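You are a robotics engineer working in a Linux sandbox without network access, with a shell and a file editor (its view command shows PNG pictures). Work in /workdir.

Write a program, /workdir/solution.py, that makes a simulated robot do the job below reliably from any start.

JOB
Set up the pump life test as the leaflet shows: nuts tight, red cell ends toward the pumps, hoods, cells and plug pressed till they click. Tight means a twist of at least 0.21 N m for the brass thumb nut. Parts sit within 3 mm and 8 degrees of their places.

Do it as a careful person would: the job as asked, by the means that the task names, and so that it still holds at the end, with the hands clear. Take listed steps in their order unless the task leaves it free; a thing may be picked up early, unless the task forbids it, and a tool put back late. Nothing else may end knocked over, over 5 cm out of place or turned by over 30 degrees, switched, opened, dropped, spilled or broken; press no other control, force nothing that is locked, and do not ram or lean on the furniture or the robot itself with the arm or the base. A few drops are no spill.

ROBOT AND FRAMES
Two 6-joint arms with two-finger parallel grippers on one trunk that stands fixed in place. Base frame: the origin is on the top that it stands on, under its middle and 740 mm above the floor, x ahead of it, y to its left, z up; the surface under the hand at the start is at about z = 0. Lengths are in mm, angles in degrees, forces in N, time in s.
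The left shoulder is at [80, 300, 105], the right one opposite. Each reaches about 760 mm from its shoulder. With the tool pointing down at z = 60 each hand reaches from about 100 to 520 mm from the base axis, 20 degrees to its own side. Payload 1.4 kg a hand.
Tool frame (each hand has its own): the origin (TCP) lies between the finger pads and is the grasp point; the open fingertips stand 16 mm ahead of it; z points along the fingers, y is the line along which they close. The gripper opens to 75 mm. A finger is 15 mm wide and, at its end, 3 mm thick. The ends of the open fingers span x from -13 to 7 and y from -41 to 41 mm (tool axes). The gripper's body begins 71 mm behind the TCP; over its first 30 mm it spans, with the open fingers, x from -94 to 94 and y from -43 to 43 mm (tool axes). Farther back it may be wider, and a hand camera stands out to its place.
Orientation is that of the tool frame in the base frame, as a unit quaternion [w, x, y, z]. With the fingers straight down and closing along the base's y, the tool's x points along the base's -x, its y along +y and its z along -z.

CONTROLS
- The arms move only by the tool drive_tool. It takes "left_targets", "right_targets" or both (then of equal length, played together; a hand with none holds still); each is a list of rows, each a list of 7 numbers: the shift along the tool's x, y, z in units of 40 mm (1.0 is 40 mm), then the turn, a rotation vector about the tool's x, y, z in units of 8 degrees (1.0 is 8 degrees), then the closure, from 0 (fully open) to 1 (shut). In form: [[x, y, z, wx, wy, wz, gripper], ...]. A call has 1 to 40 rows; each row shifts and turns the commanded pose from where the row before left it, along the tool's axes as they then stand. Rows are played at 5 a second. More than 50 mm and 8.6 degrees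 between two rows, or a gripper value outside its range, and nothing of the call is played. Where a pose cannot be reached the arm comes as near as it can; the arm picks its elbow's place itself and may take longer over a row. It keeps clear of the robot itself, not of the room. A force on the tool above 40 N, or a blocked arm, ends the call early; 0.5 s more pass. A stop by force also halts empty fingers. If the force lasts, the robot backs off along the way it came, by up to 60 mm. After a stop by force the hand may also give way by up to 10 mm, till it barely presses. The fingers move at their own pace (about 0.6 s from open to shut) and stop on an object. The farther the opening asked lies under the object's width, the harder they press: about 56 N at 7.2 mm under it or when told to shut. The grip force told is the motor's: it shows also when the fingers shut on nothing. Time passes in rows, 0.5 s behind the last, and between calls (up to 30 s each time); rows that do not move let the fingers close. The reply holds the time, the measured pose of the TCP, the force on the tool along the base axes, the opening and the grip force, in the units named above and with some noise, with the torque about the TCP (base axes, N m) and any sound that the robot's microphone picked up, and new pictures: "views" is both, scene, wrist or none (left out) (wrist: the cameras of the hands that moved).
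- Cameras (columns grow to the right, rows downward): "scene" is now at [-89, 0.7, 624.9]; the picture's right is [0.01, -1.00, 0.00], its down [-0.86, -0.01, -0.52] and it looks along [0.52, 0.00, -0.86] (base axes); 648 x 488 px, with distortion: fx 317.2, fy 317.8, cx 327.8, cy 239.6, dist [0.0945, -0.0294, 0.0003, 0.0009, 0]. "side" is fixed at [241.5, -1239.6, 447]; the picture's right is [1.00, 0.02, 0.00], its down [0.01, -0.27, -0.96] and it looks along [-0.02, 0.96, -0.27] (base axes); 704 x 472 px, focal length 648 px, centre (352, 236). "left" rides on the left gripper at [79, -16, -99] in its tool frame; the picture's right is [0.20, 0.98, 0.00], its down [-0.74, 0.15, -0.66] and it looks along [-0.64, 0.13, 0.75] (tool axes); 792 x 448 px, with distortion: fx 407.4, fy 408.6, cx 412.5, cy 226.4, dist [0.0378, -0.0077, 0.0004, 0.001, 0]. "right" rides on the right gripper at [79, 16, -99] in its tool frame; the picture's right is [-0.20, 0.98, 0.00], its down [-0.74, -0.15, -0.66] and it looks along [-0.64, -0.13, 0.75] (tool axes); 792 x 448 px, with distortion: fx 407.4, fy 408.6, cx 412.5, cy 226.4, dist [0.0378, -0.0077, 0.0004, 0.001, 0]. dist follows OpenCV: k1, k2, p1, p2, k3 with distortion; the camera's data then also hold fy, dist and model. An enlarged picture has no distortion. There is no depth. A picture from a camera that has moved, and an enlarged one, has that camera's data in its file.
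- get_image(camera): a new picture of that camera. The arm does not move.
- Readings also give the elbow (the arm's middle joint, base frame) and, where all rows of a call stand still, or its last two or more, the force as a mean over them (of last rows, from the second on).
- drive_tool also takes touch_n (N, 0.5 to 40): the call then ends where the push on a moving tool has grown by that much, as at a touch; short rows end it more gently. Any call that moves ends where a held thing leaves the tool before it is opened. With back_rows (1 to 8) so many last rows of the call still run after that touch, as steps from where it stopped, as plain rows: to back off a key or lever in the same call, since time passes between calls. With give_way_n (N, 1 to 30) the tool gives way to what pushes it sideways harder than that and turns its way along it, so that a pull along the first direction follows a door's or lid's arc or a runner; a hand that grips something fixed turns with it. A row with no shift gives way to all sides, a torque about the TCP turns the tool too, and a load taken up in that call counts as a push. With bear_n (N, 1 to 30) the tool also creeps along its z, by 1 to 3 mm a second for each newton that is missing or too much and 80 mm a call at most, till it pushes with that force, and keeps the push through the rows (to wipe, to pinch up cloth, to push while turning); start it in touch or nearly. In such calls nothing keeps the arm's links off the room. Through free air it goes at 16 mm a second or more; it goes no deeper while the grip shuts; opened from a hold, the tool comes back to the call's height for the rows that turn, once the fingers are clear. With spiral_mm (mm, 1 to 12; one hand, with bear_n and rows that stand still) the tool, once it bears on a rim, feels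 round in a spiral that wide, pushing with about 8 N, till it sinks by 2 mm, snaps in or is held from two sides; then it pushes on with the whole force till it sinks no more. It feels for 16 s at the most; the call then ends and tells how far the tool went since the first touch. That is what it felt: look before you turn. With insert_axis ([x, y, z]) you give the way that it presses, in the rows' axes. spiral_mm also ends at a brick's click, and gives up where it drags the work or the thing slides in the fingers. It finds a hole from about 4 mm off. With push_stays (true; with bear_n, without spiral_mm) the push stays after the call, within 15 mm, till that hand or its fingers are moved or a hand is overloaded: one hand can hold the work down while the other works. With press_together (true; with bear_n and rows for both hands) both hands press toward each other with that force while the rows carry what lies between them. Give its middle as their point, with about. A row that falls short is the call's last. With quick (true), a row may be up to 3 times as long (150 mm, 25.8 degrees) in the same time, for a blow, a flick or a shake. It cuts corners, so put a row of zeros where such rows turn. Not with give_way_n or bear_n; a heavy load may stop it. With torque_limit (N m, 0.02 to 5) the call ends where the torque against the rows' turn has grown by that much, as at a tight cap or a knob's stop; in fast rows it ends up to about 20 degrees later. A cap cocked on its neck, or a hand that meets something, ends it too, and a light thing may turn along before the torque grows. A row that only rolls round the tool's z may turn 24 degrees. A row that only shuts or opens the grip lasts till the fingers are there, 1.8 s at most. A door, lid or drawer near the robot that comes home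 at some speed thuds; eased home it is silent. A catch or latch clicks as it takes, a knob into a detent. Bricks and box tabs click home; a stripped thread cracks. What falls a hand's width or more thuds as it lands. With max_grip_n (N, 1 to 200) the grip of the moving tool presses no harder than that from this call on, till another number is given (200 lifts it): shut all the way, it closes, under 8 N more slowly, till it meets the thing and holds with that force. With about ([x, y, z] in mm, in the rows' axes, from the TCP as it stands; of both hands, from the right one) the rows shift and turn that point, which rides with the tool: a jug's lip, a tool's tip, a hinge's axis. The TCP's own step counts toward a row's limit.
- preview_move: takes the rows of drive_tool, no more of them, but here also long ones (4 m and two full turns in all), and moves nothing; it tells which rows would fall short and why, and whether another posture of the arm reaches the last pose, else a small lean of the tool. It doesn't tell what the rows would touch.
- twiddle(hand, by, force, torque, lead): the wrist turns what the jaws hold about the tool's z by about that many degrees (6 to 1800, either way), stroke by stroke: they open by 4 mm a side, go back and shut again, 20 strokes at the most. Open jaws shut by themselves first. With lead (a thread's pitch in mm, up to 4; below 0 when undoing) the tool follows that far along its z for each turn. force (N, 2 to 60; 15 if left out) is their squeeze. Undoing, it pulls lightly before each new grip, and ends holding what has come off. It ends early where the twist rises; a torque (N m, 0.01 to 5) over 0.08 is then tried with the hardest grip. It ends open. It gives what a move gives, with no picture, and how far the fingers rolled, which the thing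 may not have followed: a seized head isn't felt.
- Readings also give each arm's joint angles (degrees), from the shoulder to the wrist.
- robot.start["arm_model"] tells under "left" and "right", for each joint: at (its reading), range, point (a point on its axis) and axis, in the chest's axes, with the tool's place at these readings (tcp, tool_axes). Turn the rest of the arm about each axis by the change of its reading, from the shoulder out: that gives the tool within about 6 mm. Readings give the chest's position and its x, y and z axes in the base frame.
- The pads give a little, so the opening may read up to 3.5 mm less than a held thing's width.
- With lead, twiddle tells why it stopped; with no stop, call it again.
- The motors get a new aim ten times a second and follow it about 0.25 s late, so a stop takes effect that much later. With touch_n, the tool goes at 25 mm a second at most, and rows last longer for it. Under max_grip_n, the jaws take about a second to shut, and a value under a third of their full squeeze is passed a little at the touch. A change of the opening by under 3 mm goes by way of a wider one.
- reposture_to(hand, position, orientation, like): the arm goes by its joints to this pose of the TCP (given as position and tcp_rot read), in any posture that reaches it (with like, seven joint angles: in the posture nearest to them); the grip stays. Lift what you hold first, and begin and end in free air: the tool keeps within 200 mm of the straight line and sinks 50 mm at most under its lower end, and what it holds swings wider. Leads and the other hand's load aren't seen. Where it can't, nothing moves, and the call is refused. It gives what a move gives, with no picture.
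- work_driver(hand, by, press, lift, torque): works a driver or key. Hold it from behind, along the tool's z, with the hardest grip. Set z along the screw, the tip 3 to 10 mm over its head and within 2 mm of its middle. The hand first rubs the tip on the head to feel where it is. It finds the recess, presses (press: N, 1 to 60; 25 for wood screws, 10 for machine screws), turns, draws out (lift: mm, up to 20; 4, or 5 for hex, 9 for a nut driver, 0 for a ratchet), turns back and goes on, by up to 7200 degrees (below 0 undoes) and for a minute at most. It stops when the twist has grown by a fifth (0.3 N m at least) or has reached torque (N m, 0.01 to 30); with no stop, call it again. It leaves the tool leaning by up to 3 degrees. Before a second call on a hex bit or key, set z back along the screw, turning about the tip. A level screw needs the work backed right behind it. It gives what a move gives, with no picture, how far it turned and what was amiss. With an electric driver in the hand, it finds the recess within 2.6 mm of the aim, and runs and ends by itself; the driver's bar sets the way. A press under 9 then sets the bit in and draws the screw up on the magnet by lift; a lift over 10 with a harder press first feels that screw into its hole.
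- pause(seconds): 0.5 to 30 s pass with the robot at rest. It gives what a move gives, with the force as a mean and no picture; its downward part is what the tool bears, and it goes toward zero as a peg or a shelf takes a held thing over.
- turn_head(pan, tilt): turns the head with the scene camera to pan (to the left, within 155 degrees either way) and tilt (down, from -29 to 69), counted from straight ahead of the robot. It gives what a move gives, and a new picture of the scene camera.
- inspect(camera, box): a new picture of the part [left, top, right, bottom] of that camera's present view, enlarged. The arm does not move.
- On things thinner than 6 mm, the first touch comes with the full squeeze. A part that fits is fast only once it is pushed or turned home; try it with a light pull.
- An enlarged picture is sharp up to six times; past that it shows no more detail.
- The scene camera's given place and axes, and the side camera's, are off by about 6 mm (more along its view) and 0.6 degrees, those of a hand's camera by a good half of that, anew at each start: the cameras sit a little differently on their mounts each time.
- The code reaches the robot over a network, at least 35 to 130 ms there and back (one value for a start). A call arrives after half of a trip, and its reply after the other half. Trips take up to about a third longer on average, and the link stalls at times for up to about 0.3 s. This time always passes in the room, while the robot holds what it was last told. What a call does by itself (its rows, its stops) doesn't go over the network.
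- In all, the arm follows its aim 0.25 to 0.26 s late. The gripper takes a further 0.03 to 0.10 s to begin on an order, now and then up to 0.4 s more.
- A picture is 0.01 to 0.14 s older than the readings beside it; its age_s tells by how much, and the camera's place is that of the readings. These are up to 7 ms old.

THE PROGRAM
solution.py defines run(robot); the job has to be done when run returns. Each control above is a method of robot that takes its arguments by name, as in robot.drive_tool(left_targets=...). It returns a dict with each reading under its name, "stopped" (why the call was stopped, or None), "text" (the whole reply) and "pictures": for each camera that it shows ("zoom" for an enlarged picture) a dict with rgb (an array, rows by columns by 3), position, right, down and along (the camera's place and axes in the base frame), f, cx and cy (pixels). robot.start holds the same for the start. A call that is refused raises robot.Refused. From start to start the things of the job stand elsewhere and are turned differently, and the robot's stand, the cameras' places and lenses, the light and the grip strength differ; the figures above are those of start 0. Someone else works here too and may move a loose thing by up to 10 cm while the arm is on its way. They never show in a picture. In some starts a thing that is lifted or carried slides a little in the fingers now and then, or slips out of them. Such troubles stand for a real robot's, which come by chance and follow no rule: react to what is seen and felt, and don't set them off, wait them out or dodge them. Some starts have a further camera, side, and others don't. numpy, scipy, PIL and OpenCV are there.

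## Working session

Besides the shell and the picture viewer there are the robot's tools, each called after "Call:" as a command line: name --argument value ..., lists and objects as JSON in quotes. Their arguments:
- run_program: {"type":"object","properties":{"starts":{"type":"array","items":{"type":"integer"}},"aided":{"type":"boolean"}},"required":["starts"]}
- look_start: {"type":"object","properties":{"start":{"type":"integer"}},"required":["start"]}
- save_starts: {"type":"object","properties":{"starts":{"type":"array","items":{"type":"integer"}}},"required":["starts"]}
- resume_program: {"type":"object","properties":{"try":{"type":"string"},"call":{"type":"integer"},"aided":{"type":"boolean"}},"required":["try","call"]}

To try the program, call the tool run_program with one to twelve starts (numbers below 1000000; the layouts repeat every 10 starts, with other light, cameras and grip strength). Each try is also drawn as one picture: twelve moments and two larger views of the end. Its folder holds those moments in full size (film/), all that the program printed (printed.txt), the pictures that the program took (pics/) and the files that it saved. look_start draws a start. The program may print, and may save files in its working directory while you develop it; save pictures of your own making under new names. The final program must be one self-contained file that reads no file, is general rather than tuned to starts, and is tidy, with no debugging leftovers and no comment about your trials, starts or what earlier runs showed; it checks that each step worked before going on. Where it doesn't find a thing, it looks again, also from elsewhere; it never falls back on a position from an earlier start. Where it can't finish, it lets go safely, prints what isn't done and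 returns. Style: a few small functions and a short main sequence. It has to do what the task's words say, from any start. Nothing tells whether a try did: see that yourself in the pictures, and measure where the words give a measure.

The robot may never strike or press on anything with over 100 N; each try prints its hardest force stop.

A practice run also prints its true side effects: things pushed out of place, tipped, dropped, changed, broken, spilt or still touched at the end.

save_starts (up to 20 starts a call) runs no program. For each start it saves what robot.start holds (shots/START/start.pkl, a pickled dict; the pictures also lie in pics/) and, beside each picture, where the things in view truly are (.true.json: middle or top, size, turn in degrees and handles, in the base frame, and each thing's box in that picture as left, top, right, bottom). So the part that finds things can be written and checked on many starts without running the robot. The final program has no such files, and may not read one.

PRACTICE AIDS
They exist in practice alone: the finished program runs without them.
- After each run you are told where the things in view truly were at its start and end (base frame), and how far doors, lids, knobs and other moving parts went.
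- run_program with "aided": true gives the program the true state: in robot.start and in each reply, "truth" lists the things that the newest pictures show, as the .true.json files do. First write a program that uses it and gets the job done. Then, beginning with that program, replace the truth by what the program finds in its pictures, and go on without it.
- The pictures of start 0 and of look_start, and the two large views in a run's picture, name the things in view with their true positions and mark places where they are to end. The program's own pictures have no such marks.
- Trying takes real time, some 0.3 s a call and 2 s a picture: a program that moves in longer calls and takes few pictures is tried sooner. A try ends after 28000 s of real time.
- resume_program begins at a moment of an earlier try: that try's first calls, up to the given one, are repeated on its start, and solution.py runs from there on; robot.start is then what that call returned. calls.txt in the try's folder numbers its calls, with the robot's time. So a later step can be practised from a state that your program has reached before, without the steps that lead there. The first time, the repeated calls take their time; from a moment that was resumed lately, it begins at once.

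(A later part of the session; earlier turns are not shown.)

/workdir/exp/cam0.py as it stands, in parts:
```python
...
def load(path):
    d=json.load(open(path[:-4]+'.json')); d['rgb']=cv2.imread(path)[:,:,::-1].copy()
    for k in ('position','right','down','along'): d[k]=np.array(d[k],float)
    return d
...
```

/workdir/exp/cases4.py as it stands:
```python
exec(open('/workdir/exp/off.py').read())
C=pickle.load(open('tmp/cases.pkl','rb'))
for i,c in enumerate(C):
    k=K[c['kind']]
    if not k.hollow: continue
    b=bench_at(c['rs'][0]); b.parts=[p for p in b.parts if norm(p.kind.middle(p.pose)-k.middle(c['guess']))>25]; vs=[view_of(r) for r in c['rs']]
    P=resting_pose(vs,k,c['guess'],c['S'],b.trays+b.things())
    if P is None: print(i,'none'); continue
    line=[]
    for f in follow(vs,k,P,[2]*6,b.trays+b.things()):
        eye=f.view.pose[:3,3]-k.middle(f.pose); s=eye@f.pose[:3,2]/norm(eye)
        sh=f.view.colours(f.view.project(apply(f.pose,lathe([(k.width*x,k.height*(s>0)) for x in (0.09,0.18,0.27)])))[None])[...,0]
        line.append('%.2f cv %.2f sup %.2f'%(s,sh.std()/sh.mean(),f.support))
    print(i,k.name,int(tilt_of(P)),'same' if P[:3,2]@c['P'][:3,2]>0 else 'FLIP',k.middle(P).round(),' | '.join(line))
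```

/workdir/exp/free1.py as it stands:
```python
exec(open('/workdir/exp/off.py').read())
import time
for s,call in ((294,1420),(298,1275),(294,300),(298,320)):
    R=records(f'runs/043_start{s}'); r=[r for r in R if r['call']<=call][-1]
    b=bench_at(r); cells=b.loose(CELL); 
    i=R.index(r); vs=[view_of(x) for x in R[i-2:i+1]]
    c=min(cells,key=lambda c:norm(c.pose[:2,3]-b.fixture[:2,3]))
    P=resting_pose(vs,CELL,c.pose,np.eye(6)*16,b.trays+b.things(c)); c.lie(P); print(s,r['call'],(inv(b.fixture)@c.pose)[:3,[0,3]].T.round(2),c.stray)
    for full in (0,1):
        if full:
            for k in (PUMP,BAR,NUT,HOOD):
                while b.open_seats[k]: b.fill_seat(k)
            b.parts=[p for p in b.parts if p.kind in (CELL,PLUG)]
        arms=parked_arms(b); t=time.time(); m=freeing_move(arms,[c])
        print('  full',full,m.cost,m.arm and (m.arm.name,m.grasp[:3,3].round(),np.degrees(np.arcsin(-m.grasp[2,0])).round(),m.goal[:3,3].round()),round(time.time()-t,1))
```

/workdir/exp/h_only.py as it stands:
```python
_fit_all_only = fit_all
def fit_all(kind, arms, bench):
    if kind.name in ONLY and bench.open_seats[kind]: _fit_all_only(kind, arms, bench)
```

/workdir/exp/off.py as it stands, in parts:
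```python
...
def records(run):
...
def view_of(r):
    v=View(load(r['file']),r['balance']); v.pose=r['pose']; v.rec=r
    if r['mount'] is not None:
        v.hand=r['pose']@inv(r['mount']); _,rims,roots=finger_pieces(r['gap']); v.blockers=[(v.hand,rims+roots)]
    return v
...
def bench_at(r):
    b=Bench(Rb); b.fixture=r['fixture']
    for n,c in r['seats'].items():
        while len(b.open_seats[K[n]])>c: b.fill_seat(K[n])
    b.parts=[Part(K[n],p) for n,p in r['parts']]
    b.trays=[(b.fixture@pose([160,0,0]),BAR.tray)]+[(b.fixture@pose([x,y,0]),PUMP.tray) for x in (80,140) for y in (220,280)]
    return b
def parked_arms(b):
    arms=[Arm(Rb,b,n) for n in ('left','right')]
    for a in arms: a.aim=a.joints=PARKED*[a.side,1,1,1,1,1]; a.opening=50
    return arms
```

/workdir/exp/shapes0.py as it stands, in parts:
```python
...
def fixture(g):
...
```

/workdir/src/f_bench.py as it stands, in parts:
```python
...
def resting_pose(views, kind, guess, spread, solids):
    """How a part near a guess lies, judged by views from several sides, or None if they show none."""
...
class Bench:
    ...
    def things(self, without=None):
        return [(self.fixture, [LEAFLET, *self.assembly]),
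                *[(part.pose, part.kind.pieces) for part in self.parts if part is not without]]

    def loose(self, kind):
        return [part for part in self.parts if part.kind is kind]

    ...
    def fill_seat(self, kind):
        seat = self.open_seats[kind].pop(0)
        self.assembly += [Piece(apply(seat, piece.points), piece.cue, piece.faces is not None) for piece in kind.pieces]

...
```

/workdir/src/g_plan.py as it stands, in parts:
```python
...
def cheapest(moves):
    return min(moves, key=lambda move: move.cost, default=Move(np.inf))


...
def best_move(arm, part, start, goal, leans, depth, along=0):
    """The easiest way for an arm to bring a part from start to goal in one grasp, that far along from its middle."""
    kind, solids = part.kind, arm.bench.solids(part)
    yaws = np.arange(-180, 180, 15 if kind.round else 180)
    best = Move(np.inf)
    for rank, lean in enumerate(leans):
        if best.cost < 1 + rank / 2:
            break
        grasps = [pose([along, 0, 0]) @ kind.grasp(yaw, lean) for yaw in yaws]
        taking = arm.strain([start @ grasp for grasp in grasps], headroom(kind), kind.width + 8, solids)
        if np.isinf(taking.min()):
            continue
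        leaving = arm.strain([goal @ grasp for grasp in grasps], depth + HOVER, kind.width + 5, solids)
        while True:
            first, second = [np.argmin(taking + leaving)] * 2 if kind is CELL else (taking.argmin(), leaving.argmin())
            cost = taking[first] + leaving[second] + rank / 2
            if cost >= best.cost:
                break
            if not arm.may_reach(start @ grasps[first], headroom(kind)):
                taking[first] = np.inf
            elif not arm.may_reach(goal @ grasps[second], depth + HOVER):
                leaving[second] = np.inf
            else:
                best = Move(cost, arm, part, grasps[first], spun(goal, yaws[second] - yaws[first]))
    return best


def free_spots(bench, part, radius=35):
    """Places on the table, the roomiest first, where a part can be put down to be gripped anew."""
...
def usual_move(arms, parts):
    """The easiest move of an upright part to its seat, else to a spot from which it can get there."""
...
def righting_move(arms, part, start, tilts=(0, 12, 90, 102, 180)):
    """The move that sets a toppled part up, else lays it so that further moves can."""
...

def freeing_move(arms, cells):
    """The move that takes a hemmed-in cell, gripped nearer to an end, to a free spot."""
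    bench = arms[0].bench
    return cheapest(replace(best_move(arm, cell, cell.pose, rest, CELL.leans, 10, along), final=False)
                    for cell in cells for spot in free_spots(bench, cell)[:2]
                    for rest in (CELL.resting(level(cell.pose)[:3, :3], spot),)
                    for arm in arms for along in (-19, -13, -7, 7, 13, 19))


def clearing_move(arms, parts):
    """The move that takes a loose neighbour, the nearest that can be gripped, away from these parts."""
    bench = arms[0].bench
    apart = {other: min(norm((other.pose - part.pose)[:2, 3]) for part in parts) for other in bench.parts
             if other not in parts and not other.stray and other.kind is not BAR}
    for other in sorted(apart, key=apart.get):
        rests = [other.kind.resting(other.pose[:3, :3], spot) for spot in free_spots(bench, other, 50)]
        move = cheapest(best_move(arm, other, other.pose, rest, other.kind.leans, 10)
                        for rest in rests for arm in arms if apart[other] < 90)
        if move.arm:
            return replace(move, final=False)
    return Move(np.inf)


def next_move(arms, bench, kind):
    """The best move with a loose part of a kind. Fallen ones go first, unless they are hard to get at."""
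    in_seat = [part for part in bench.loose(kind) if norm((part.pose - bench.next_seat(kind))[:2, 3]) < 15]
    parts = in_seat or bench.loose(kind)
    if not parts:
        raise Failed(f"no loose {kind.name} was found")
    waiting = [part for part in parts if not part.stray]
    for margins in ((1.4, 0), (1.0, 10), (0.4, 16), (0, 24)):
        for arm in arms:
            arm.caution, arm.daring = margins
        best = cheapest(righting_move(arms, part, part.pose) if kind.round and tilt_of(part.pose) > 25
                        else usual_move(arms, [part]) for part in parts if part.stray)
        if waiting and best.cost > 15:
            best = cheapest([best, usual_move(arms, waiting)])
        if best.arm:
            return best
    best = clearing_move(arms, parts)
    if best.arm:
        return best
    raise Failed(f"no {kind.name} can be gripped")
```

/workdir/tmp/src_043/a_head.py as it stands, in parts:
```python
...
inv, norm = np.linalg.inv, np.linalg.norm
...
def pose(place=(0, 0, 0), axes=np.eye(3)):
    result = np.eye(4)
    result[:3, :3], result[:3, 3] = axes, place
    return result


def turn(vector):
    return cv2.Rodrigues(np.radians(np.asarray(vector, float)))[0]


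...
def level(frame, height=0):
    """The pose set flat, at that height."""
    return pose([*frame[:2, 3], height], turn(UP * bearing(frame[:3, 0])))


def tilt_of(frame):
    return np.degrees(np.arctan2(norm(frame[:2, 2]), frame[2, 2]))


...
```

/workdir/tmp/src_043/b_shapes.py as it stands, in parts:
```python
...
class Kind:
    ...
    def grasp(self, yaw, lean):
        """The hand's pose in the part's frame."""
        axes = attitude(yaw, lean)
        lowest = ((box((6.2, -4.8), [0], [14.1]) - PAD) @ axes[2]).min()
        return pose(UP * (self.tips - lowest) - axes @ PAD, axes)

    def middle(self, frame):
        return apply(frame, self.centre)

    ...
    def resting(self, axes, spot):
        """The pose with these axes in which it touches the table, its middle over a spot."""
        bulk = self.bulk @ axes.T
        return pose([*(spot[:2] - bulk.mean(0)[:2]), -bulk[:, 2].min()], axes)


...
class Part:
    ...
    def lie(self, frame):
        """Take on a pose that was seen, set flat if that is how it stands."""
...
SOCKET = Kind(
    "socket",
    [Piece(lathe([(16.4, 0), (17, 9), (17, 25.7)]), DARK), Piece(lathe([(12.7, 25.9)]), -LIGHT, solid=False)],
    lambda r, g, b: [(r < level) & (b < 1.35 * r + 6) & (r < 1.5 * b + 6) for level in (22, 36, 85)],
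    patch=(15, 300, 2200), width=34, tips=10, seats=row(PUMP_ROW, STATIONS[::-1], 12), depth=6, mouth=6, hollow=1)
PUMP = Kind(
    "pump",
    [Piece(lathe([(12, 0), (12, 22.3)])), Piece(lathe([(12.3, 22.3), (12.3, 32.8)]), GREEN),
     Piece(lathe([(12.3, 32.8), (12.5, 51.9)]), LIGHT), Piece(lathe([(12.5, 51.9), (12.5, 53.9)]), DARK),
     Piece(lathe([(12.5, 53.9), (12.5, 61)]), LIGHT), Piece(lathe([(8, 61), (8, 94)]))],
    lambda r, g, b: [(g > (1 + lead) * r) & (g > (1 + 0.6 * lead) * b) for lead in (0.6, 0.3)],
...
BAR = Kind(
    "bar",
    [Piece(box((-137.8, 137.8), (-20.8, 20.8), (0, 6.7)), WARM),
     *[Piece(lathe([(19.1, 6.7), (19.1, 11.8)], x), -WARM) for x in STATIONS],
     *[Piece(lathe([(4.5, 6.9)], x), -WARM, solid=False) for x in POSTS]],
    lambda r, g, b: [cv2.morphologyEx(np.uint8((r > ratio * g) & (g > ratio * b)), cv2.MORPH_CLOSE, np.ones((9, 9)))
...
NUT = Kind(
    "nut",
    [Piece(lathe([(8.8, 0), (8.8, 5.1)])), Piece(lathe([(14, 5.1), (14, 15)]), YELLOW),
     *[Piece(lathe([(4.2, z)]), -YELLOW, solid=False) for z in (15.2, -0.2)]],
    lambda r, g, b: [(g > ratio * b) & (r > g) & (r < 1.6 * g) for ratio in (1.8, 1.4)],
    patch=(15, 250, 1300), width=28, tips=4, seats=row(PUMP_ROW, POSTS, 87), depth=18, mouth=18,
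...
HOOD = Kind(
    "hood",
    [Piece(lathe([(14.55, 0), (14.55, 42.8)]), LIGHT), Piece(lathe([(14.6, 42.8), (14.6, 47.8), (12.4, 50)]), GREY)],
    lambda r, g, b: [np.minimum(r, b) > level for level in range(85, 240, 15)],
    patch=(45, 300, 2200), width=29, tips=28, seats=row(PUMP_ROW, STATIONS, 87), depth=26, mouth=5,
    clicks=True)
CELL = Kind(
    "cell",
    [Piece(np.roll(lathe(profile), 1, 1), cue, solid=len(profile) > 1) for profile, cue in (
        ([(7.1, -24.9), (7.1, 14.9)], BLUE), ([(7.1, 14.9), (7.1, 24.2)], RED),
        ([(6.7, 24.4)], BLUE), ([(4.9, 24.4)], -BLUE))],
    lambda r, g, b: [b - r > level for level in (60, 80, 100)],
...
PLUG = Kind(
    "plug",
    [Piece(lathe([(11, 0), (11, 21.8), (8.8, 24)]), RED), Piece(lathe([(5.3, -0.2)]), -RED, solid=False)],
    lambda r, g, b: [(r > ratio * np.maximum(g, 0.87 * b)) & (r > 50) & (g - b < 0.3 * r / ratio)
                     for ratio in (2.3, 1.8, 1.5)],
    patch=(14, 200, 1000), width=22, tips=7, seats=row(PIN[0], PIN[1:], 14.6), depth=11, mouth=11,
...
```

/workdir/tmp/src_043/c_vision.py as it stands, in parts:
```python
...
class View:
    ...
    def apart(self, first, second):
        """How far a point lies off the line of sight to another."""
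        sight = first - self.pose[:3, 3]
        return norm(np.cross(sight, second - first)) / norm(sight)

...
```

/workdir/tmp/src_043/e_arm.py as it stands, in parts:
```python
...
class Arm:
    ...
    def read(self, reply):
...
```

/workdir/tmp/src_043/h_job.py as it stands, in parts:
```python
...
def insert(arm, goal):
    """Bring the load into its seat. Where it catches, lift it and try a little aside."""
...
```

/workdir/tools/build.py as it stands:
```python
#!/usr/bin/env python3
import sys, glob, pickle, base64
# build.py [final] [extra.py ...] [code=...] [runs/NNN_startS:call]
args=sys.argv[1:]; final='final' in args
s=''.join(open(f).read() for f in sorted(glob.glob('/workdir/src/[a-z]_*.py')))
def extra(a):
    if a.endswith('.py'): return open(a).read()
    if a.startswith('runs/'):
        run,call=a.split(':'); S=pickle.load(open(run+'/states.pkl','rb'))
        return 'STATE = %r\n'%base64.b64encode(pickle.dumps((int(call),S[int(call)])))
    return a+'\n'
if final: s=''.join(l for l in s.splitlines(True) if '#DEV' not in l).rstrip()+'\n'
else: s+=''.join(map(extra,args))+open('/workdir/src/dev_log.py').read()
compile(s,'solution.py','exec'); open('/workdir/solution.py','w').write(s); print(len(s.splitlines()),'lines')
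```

```bash
cd /workdir && grep -E "EXAMINED cell . True" runs/043_start294/log.txt | tail -2;  grep -E "EXAMINED cell . True" runs/043_start298/log.txt | tail -2; python3 - <<'E'
import re
s=open('exp/free1.py').read()
s=s.replace("for s,call in ((294,1420),(298,1275),(294,300),(298,320)):","def calls(s): return [int(l[1:].split()[0]) for l in open(f'runs/043_start{s}/log.txt') if 'EXAMINED cell 3 True' in l]\nfor s,call in [(s,calls(s)[i]) for s in (294,298) for i in (0,-1)]:")
s=s.replace("if r['call']<=call][-1]","if r['call']<=call and r['name']!='zoom'][-1]")
open('exp/free1.py','w').write(s)
E
python3 exp/free1.py
```

```text
[1077 962s 1338r] EXAMINED cell 3 True [286.57  96.23  21.48] [-0.22 -0.01  0.98] True
[1457 1118s 1580r] EXAMINED cell 3 True [286.73  96.28  21.52] [-0.13 -0.    0.99] True
[863 1050s 1253r] EXAMINED cell 3 True [296.07  44.69  19.2 ] [0. 0. 1.] False
[1311 1223s 1493r] EXAMINED cell 3 True [296.03  44.68  19.2 ] [0. 0. 1.] FalseTraceback (most recent call last):
  File "/workdir/exp/free1.py", line 9, in <module>
    P=resting_pose(vs,CELL,c.pose,np.eye(6)*16,b.trays+b.things(c)); c.lie(P); print(s,r['call'],(inv(b.fixture)@c.pose)[:3,[0,3]].T.round(2),c.stray)
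                                                                     ~~~~~^^^
  File "/workdir/src/b_shapes.py", line 142, in lie
    frame = frame @ pose(axes=turn([-bearing(frame[2, [2, 1]]), 0, 0]))
                                             ~~~~~^^^^^^^^^^^
TypeError: 'NoneType' object is not subscriptable
```

```bash
cd /workdir && cat > exp/free1.py <<'E'
exec(open('/workdir/exp/off.py').read())
import time
for s,call,P in [(294,c,pose([286.7,96.3,21.5],turn([0,0,3])@turn([0,-9,0]))) for c in (296,1457)]+[(298,c,pose([296,44.7,19.2],turn([0,0,10]))) for c in (312,1311)]:
    R=records(f'runs/043_start{s}'); r=[r for r in R if r['call']<=call][-1]
    b=bench_at(r); b.parts=[p for p in b.parts if norm((p.pose-P)[:3,3])>40]; c=Part(CELL,P); c.lie(P); b.parts.append(c)
    print(s,r['call'],(inv(b.fixture)@c.pose)[:3,[0,3]].T.round(2),c.stray)
    for full in (0,1):
        if full:
            for k in (PUMP,BAR,NUT,HOOD):
                while b.open_seats[k]: b.fill_seat(k)
            b.parts=[p for p in b.parts if p.kind in (CELL,PLUG)]
        arms=parked_arms(b); t=time.time(); m=freeing_move(arms,[c])
        print('  full',full,m.cost,m.arm and (m.arm.name,m.grasp[:3,3].round(),np.degrees(np.arcsin(-m.grasp[2,0])).round(),m.goal[:3,3].round()),round(time.time()-t,1))
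E
python3 exp/free1.py
```

```text
294 296 [[ 0.99  0.05  0.16]
 [25.77 49.55 21.5 ]] True
  full 0 inf None 0.6
  full 1 inf None 0.6
294 1457 [[ 0.99  0.05  0.16]
 [25.77 49.55 21.5 ]] True
  full 0 6.021986940907761 ('right', array([-12.,   0.,  13.]), np.float64(26.0), array([ 313., -180.,    7.])) 0.5
  full 1 inf None 0.6
298 312 [[  0.98   0.18   0.  ]
 [-13.88  50.24  19.2 ]] False
  full 0 3.8261068955916944 ('right', array([-24.,   0.,  13.]), np.float64(26.0), array([148., -90.,   7.])) 1.2
  full 1 4.835332222971159 ('right', array([-25.,   0.,  12.]), np.float64(32.0), array([148., -90.,   7.])) 0.9
298 1311 [[  0.98   0.18   0.  ]
 [-13.88  50.24  19.2 ]] False
  full 0 7.5107441954641025 ('right', array([-16.,   0.,  12.]), np.float64(10.0), array([148., -90.,   7.])) 0.8
  full 1 inf None 0.5
```

```bash
cd /workdir && python3 - <<'E'
import sys,re; sys.path.insert(0,'tools'); from ed import sub
s=open('src/g_plan.py').read()
a=s.index('def freeing_move'); b=s.index('def clearing_move')
s=s[:a]+'''def rescuing_move(arms, part):
    """The best move with a part that has fallen. A hemmed-in cell is gripped nearer to an end and set apart."""
    kind = part.kind
    if kind.round and tilt_of(part.pose) > 25:
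        return righting_move(arms, part, part.pose)
    move = usual_move(arms, [part])
    if move.arm or kind is not CELL:
        return move
    rests = [kind.resting(level(part.pose)[:3, :3], spot) for spot in free_spots(arms[0].bench, part)]
    return cheapest(replace(best_move(arm, part, part.pose, rest, kind.leans, 10, along), final=False)
                    for arm, rest, along in itertools.product(arms, rests, (-18, -12, -6, 6, 12, 18)))


'''+s[b:]
open('src/g_plan.py','w').write(s)
sub('g_plan.py', """    waiting = [part for part in parts if not part.stray]
""", """    waiting = [part for part in parts if not part.stray and part.pose[2, 3] == kind.rests[0]]
""", """        best = cheapest(righting_move(arms, part, part.pose) if kind.round and tilt_of(part.pose) > 25
                        else usual_move(arms, [part]) for part in parts if part.stray)
""", """        best = cheapest(rescuing_move(arms, part) for part in parts if part not in waiting)
""", "in one grasp, that far along from its middle.", "in one grasp, so far along from its middle.")
E
sed -i 's/m=freeing_move(arms,\[c\])/m=rescuing_move(arms,c)/' exp/free1.py; python3 exp/free1.py; python3 exp/cases4.py | cut -c1-150
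cat > exp/flip1.py <<'E'
exec(open('/workdir/exp/off.py').read())
R=records('runs/043_start292')
for call in (136,524,850):
    rs=[r for r in R if r['call']<=call and r['name']!='zoom'][-3:]
    b=bench_at(rs[0]); p=b.parts.pop(); vs=[view_of(r) for r in rs]
    P=resting_pose(vs,SOCKET,p.pose,np.eye(6)*25,b.trays+b.things()); print(call,p.pose[:3,2], P is not None and (SOCKET.middle(P),P[:3,2]))
E
python3 exp/flip1.py; python3 -c "
import pickle
for s in (292,294,298): print(s,list(pickle.load(open(f'runs/043_start{s}/states.pkl','rb'))))"
```

```text
294 296 [[ 0.99  0.05  0.16]
 [25.77 49.55 21.5 ]] True
  full 0 5.869695244433633 ('left', array([-17.,   0.,  13.]), np.float64(26.0), array([118., 150.,   7.])) 28.6
  full 1 inf None 26.7
294 1457 [[ 0.99  0.05  0.16]
 [25.77 49.55 21.5 ]] True
  full 0 5.869695244433633 ('left', array([-17.,   0.,  13.]), np.float64(26.0), array([118., 150.,   7.])) 25.2
  full 1 inf None 25.0
298 312 [[  0.98   0.18   0.  ]
 [-13.88  50.24  19.2 ]] False
  full 0 3.349555441090361 ('left', array([-23.,   0.,  13.]), np.float64(26.0), array([253., 210.,   7.])) 26.1
  full 1 4.412166680008778 ('left', array([-24.,   0.,  12.]), np.float64(32.0), array([253., 210.,   7.])) 70.4
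298 1311 [[  0.98   0.18   0.  ]
 [-13.88  50.24  19.2 ]] False
  full 0 inf None 20.9
  full 1 inf None 28.7
10 plug 89 same [ 355. -307.   12.] -0.11 cv 0.08 sup 0.84 | -0.45 cv 0.22 sup 0.78 | -0.42 cv 0.23 sup 0.81
11 plug 88 same [ 295. -217.   11.] 0.07 cv 0.06 sup 1.00 | 0.44 cv 0.05 sup 1.00 | 0.44 cv 0.05 sup 1.00
12 plug 92 FLIP [246. -80.  23.] -0.40 cv 0.10 sup 0.77 | -0.50 cv 0.19 sup 0.84 | -0.21 cv 0.10 sup 0.67
13 plug 89 FLIP [ 313. -196.   11.] -0.12 cv 0.07 sup 0.83 | -0.44 cv 0.16 sup 0.79 | -0.39 cv 0.24 sup 0.79
14 plug 93 FLIP [ 313. -196.   10.] -0.39 cv 0.12 sup 0.79 | -0.53 cv 0.20 sup 0.86 | -0.24 cv 0.12 sup 0.80
15 socket 93 same [254. 289.  17.] -0.30 cv 0.05 sup 0.72 | 0.13 cv 0.18 sup 0.66 | 0.41 cv 0.28 sup 0.59
16 socket 3 FLIP [127. 218.  12.] 0.59 cv 0.46 sup 0.86 | 0.60 cv 0.77 sup 0.73 | 0.59 cv 0.64 sup 0.85
17 none
18 socket 27 FLIP [410. -17.  20.] 0.58 cv 0.42 sup 0.71 | 0.60 cv 0.46 sup 0.68 | 0.76 cv 0.53 sup 0.68
19 socket 90 same [117. 103.  17.] -0.05 cv 0.09 sup 0.75 | -0.43 cv 0.05 sup 0.89 | -0.45 cv 0.04 sup 1.00
20 socket 88 FLIP [414.  49.  18.] -0.09 cv 0.06 sup 0.67 | 0.40 cv 0.20 sup 0.58 | 0.54 cv 0.23 sup 0.57
136 [-0.45  0.01 -0.89] (array([401.24,   1.78,  20.11]), array([0.47, 0.03, 0.88]))
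524 [-0.45  0.01 -0.89] (array([401.14,   1.69,  20.28]), array([0.47, 0.03, 0.88]))
850 [-0.44  0.01 -0.9 ] (array([401.01,   1.68,  20.51]), array([0.48, 0.03, 0.88]))
292 [77, 106, 479, 820, 1257, 1631, 1938, 1993, 2014, 2061, 2092, 2222, 2267, 2400, 2449, 2472]
294 [77, 106, 145, 183, 215, 247, 269, 425, 595, 747, 893, 1047, 1427, 1807, 1831]
298 [77, 103, 164, 195, 224, 255, 285, 445, 514, 580, 749, 833, 1281, 1733, 1753, 1814]
```

```bash
cd /workdir && python3 tools/build.py "ONLY=['cell']" exp/h_only.py runs/043_start298:285
```

```text
1887 lines
```

Call:
resume_program --try "043_start298" --call 285

```text
start 298: the program ran to its end; ended at 1651 s after 1618 calls; force stops 0; side effects: none; picture: runs/044_start298/film.png
truly, at the start (base frame, mm): clamp bar middle [470.0, -5.0, 20.0], turned -90.0 degrees; contact socket middle [150.0, 264.0, 13.0], turned -109.0 degrees; green-banded pump middle [390.0, 275.0, 55.0], turned -90.0 degrees; contact socket middle [219.0, 189.0, 13.0], turned -82.0 degrees; green-banded pump middle [450.0, 275.0, 55.0], turned -20.0 degrees; contact socket middle [293.0, 276.0, 13.0], turned -98.0 degrees; green-banded pump middle [390.0, 215.0, 55.0], turned 50.0 degrees; contact socket middle [321.0, 211.0, 13.0], turned -77.0 degrees; green-banded pump middle [450.0, 215.0, 55.0], turned 120.0 degrees; blue battery cell middle [450.0, -198.0, 13.0], turned -90.0 degrees; mist hood middle [198.0, -207.0, 25.0], turned -117.0 degrees; blue battery cell middle [450.0, -244.0, 13.0], turned 90.0 degrees; mist hood middle [345.0, -325.0, 25.0], turned -62.0 degrees; blue battery cell middle [450.0, -290.0, 13.0], turned 90.0 degrees; mist hood middle [272.0, -223.0, 25.0], turned -97.0 degrees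; blue battery cell middle [450.0, -336.0, 13.0], turned -90.0 degrees
truly, at the end (base frame, mm): clamp bar middle [470.0, -5.0, 20.0], turned -90.0 degrees; contact socket middle [349.0, 70.0, 25.0], turned 148.0 degrees; green-banded pump middle [390.0, 275.0, 55.0], turned -90.0 degrees; contact socket middle [349.0, -30.0, 25.0], turned -128.0 degrees; green-banded pump middle [450.0, 275.0, 55.0], turned -20.0 degrees; contact socket middle [351.0, -80.0, 25.0], turned -150.0 degrees; green-banded pump middle [390.0, 215.0, 55.0], turned 50.0 degrees; contact socket middle [350.0, 20.0, 25.0], turned -121.0 degrees; green-banded pump middle [450.0, 215.0, 55.0], turned 120.0 degrees; blue battery cell middle [274.0, 70.0, 22.0], turned -90.0 degrees; mist hood middle [198.0, -207.0, 25.0], turned -117.0 degrees; blue battery cell middle [274.0, -80.0, 22.0], turned 89.0 degrees; mist hood middle [345.0, -325.0, 25.0], turned -62.0 degrees; blue battery cell middle [274.0, 20.0, 22.0], turned -90.0 degrees; mist hood middle [272.0, -223.0, 25.0], turned -97.0 degrees; blue battery cell middle [274.0, -30.0, 22.0], turned 91.0 degrees
Trying again, as something is in the left hand's way.
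Trying again, as something is in the right hand's way.
Trying again, as something is in the left hand's way.
Trying again, as something is in the right hand's way.
Trying again, as the fingers missed the cell.
Trying again, as the cell is no longer where it was.
The pump life test is set up.
```

```bash
cd /workdir; grep -E "EXAMINED cell . True|MOVE|FAILED|gripped|refind|PRESSED" runs/044_start298/log.txt | cut -c1-190; L=runs/044_start298/log.txt; n=$(grep -n "FAILED" $L | head -1 | cut -d: -f1); sed -n "$((n-16)),${n}p" $L | cut -c1-200
```

```text
[312 454s 294r] EXAMINED cell 3 True [295.93  43.44  19.2 ] [0. 0. 1.] False
[408 462s 334r] MOVE cell left False 6.07 [300.81  44.51  19.2 ] [253.03 209.57   6.99] lean 10.0
[412 494s 339r] refind cell 0.76 51.0 moved [-0.79 -0.95 -0.   -0.    0.   -0.53] z 17.62
[424 516s 353r] FAILED something is in the left hand's way ['fit_all', 'carry_out', 'take', 'grip', 'settle']
[457 558s 388r] EXAMINED cell 3 True [295.94  43.5   19.2 ] [0. 0. 1.] False
[554 565s 429r] MOVE cell right False 6.36 [300.82  44.6   19.2 ] [148.03 -90.44   6.99] lean 10.0
[558 600s 433r] refind cell 0.84 57.0 moved [-0.27  0.2  -0.   -0.    0.   -0.1 ] z 17.9
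[568 618s 441r] FAILED something is in the right hand's way ['fit_all', 'carry_out', 'take', 'grip', 'settle']
[601 660s 472r] EXAMINED cell 3 True [295.94  43.46  19.2 ] [0. 0. 1.] False
[698 668s 513r] MOVE cell left False 8.08 [300.82  44.53  19.2 ] [253.03 209.57   6.99] lean 10.0
[702 704s 517r] refind cell 0.8 47.0 moved [ 0.58  0.27 -0.   -0.    0.   -0.2 ] z 18.71
[712 722s 525r] FAILED something is in the left hand's way ['fit_all', 'carry_out', 'take', 'grip', 'settle']
[745 763s 555r] EXAMINED cell 3 True [295.94  43.46  19.2 ] [0. 0. 1.] False
[840 771s 597r] MOVE cell right False 8.35 [300.82  44.53  19.2 ] [148.03 -90.43   6.99] lean 10.0
[844 808s 602r] refind cell 0.87 55.0 moved [-0.48  0.95 -0.   -0.    0.    0.29] z 17.87
[848 814s 605r] FAILED something is in the right hand's way ['fit_all', 'carry_out', 'take', 'grip', 'settle']
[880 855s 634r] EXAMINED cell 3 True [295.95  43.49  19.2 ] [0. 0. 1.] False
[975 863s 675r] MOVE cell left False 10.11 [300.83  44.6   19.2 ] [253.04 209.56   6.99] lean 10.0
[979 899s 679r] refind cell 0.8 49.44 moved [-0.45 -0.86 -0.   -0.    0.   -0.91] z 17.35
[989 922s 688r] gripped cell 16.9 31.6 [ 2.05 -3.39 -0.67 -0.88 -0.54 -0.2 ]
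[998 943s 697r] gripped cell 16.0 31.9 [ 0.32 -3.02 -0.67 -0.95 -0.33 -0.01]
[1008 961s 705r] gripped cell 0.0 24.9 [ 1.34 -3.06  7.03 -1.46 -0.95 -0.48]
[1008 961s 705r] FAILED the fingers missed the cell ['fit_all', 'carry_out', 'take', 'grip']
[1042 1002s 733r] EXAMINED cell 3 True [299.44  41.26  19.2 ] [0. 0. 1.] False
[1131 1009s 769r] MOVE cell right True 3.12 [ 449.04 -199.36   13.2 ] [273.99  69.56  21.8 ] lean 26.0
[1135 1040s 772r] refind cell 0.9 75.0 moved [ 0.16  0.3  -0.01  0.    0.01 -0.06] z 12.54
[1140 1048s 776r] gripped cell 18.3 32.3 [ 0.56 -0.29 -0.52  0.38 -0.13 -0.14]
[1146 1059s 780r] gripped cell 13.3 36.7 [ 0.6  -0.52 -0.3   0.48 -0.33 -0.23]
[1159 1078s 793r] PRESSED cell True 13 [ 0.61 -0.34 -0.99  0.25 -0.14 -0.06]
[1193 1118s 824r] EXAMINED cell 3 True [299.42  41.24  19.2 ] [0. 0. 1.] False
[1318 1126s 881r] MOVE cell right False 4.93 [ 447.85 -291.45   13.2 ] [165.     2.01   6.99] lean 26.0
[1322 1172s 886r] refind cell 0.75 103.0 moved [ 0.41  0.78 -0.    0.    0.    0.18] z 12.48
[1327 1180s 890r] gripped cell 13.3 35.1 [ 0.47 -0.09  0.25  0.12 -0.3  -0.39]
[1334 1192s 898r] PRESSED cell True 5 [-1.21 -2.5  -0.15 -0.39  0.27 -0.06]
[1367 1232s 930r] EXAMINED cell 3 True [299.4   41.25  19.2 ] [0. 0. 1.] False
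[1473 1240s 975r] MOVE cell left True 2.67 [158.88   0.26  13.2 ] [273.77  19.56  21.8 ] lean 26.0
[1477 1278s 980r] refind cell 0.93 80.0 moved [ 1.71 -0.57 -6.    0.01  0.   -0.25] z 7.05
[1482 1286s 984r] gripped cell 13.3 35.9 [-0.24  0.38 -0.19 -0.01 -0.11  0.09]
[1497 1310s 1000r] PRESSED cell True 13 [-0.33  0.18 -0.2  -0.2  -0.32 -0.07]
[1538 1367s 1050r] EXAMINED cell 3 True [298.73  48.65  19.2 ] [0. 0. 1.] False
[1646 1375s 1099r] MOVE cell left False 5.06 [303.63  49.66  19.2 ] [253.03 209.6    6.99] lean 26.0
[1650 1415s 1103r] refind cell 0.63 42.0 moved [ 0.1  -0.41 -0.   -0.    0.   -0.09] z 18.66
[1661 1434s 1112r] gripped cell 13.3 35.6 [-0.93  3.4   3.12  1.17 -0.11 -0.34]
[1669 1446s 1120r] PRESSED cell True 5 [-0.54 -1.06  0.75 -0.26  0.6   0.19]
[1680 1455s 1131r] MOVE cell left True 4.57 [249.42 202.73  13.2 ] [273.56 -30.44  21.8 ] lean 26.0
[1684 1464s 1134r] refind cell 0.93 79.0 moved [ 3.71  2.27 -6.   -0.    0.   -0.21] z 7.35
[1688 1467s 1136r] refind cell 0.94 82.0 moved [ 0.34  0.    0.01  0.   -0.    0.01] z 7.59
[1691 1471s 1138r] gripped cell 13.3 35.0 [-0.48  0.06 -0.02  0.15  0.18  0.12]
[1704 1491s 1151r] PRESSED cell True 13 [ 1.    0.14 -1.01 -0.06 -0.41  0.34]
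[1833 1502s 1209r] MOVE cell right False 5.42 [ 447.95 -245.34   13.2 ] [150.   -87.99   6.99] lean 26.0
[1837 1542s 1216r] refind cell 0.74 102.0 moved [ 0.44  0.08 -0.    0.    0.    0.15] z 12.73
[1841 1548s 1221r] gripped cell 13.3 35.4 [-0.79  0.88  0.71 -0.12  0.19  0.13]
[1849 1562s 1237r] PRESSED cell True 5 [-0.04 -1.06 -0.48 -0.24 -0.22  0.19]
[1859 1574s 1253r] MOVE cell left True 3.23 [147.85 -88.49  13.2 ] [273.34 -80.44  21.8 ] lean 26.0
[1863 1585s 1261r] refind cell 0.0 0.0 moved [0. 0. 0. 0. 0. 0.] z 13.2
[1863 1585s 1261r] FAILED the cell is no longer where it was ['fit_all', 'carry_out', 'take', 'refind']
[1872 1598s 1277r] MOVE cell left True 4.71 [ 77.64 -54.93  13.2 ] [273.34 -80.44  21.8 ] lean 20.0
[1876 1609s 1285r] refind cell 0.91 83.0 moved [ 0.91 -1.91 -6.   -0.    0.   -0.15] z 7.68
[1882 1619s 1293r] gripped cell 13.3 35.1 [-0.25  0.46 -1.1   0.45 -0.35 -0.31]
[1895 1639s 1315r] PRESSED cell True 13 [ 0.33  0.06 -0.41 -0.12 -0.23 -0.06]
[417 502s 345r]   swing [-45.82  20.29  11.04 -33.09   8.18  59.53] off [ 0.19 -0.66 -0.77  1.01  0.12 -0.01] F [0.3 1.1 6.1]
[417 502s 345r]   settle 5.65 [-1.06 -0.21 -6.73  0.19  0.31 -0.12] [-0.12  0.62  0.75 -1.   -0.09  0.01]
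[418 504s 346r]   settle 5.5 [-1.19 -0.44 -6.54  0.06  0.28 -0.01] [-0.13  0.52  0.85 -1.09 -0.15  0.12]
[419 506s 347r]   swing [-45.73  20.26  11.01 -33.09   8.23  59.53] off [ 0.27 -0.55 -0.77  1.   -0.18 -0.16] F [-0.1  1.6  9.6]
[419 506s 347r]   settle 5.48 [-1.3  -0.34 -6.52  0.33  0.1  -0.1 ] [-0.28  0.55  0.78 -0.99  0.17  0.16]
[420 508s 348r]   swing [-45.74  20.27  11.02 -33.09   8.22  59.53] off [ 0.29 -0.93 -0.16  0.32 -0.2  -0.2 ] F [-1.8  3.1 13.3]
[420 508s 348r]   settle 5.08 [-1.2  -0.47 -6.04  0.64  0.37 -0.06] [-0.29  0.91  0.16 -0.32  0.2   0.2 ]
[421 510s 349r]    force [ 0.4  1.7 17.2]
[421 510s 349r]   settle 4.98 [-1.16 -0.39 -5.93  0.3  -0.02  0.19] [-0.25  0.44  0.8  -0.95  0.26  0.46]
[422 512s 351r]    force [-1.7  3.7 16.3]
[422 512s 351r]   swing [-45.78  20.26  11.01 -33.09   8.2   59.53] off [ 0.3  -0.51 -0.71  0.85 -0.32 -0.37] F [-1.7  3.7 16.3]
[422 512s 351r]   settle 5.04 [-1.01  0.04 -6.02  0.43  0.    0.14] [-0.26  0.5   0.71 -0.85  0.33  0.37]
[423 514s 352r]    force [-1.7  4.2 17.8]
[423 514s 352r]   swing [-45.75  20.27  11.02 -33.09   8.22  59.53] off [ 0.13 -0.59 -0.58  0.78 -0.08 -0.02] F [-1.7  4.2 17.8]
[423 514s 352r]   settle 4.88 [-0.78  0.07 -5.83  0.32  0.21 -0.1 ] [-0.13  0.58  0.58 -0.77  0.07  0.02]
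[424 516s 353r]    force [-1.6  3.8 20.9]
[424 516s 353r] FAILED something is in the left hand's way ['fit_all', 'carry_out', 'take', 'grip', 'settle']
```

```bash
cd /workdir && cat > exp/free2.py <<'E'
exec(open('/workdir/exp/off.py').read())
R=records('runs/044_start298'); r=[r for r in R if r['call']==412][0]; print(r['file'])
b=bench_at(r); c=min(b.loose(CELL),key=lambda c:norm(c.pose[:2,3]-b.fixture[:2,3])); print((inv(b.fixture)@c.pose).round(2))
arms=parked_arms(b)
rest=CELL.resting(level(c.pose)[:3,:3],np.array([253,210,0]))
for along in (-22,-20,-18,-15,-12,-6,6,12,15,18,20,22):
    m=best_move(arms[0],c,c.pose,rest,CELL.leans,10,along); print(along,m.cost,m.arm and np.degrees(np.arcsin(-m.grasp[2,0])).round())
im=cv2.imread(r['file']); cv2.imwrite('tmp/x.png',cv2.resize(im,None,fx=1.6,fy=1.6))
E
python3 exp/free2.py
```

```text
runs/044_start298/pics/453_left.png
[[ 0.98 -0.22  0.   -9.07]
 [ 0.22  0.98  0.   50.07]
 [ 0.    0.    1.   19.2 ]
 [ 0.    0.    0.    1.  ]]
-22 3.4793241628914897 26.0
-20 3.783207287947778 26.0
-18 6.016095320267114 10.0
-15 inf None
-12 inf None
-6 inf None
6 inf None
12 inf None
15 inf None
18 inf None
20 inf None
22 inf None
```

View /workdir/tmp/x.png

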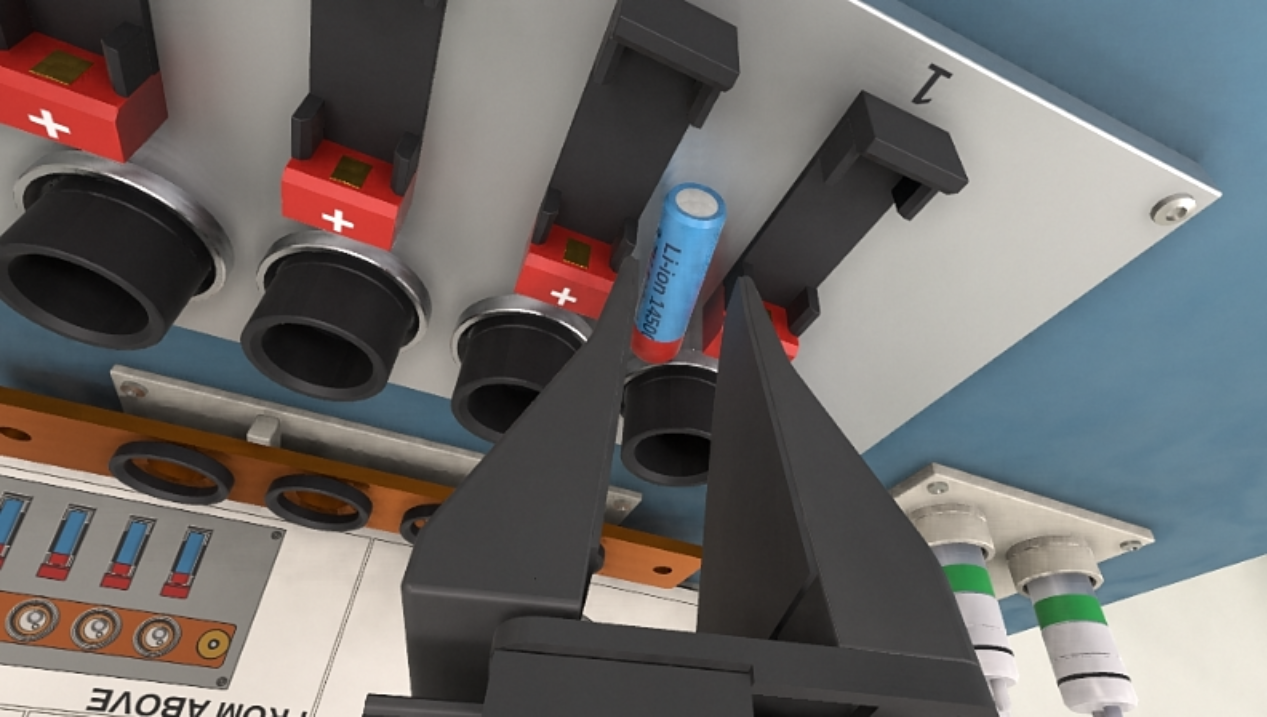

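```bash
cd /workdir && sed -i 's/(-18, -12, -6, 6, 12, 18)/(-22, -15, -8, 8, 15, 22)/' src/g_plan.py && python3 tools/build.py final && cp solution.py tmp/final_045.py && rm -rf tmp/src_045 && cp -r src tmp/src_045 && awk 'length>120{print FILENAME": "FNR}' solution.py; grep -nE "DEV|note\(|pickle|open\(|traceback|checkpoint" solution.py; python3 - <<'E'
import ast,builtins,re
s=open('solution.py').read(); t=ast.parse(s)
defs={n.name for n in ast.walk(t) if isinstance(n,(ast.FunctionDef,ast.ClassDef))}
for d in sorted(defs):
    if len(re.findall(r'\b'+d+r'\b',s))<2 and not d.startswith('__'): print('unused',d)
stores={n.id for n in ast.walk(t) if isinstance(n,ast.Name) and isinstance(n.ctx,ast.Store)}|{a.arg for n in ast.walk(t) if isinstance(n,ast.arguments) for a in n.args+n.kwonlyargs+[x for x in (n.vararg,n.kwarg) if x]}
imps={(a.asname or a.name).split('.')[0] for n in ast.walk(t) if isinstance(n,(ast.Import,ast.ImportFrom)) for a in n.names}
loads={n.id for n in ast.walk(t) if isinstance(n,ast.Name) and isinstance(n.ctx,ast.Load)}
print('undefined',loads-stores-defs-imps-set(dir(builtins))); print('unread',(stores|imps)-loads)
E
```

```text
1787 lines
undefined {'trouble'}
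unread {'patch', 'tray', 'masks', '_', 'stray', 'hollow', 'USUAL', 'thread', 'clicks', 'round', 'mouth'}
```

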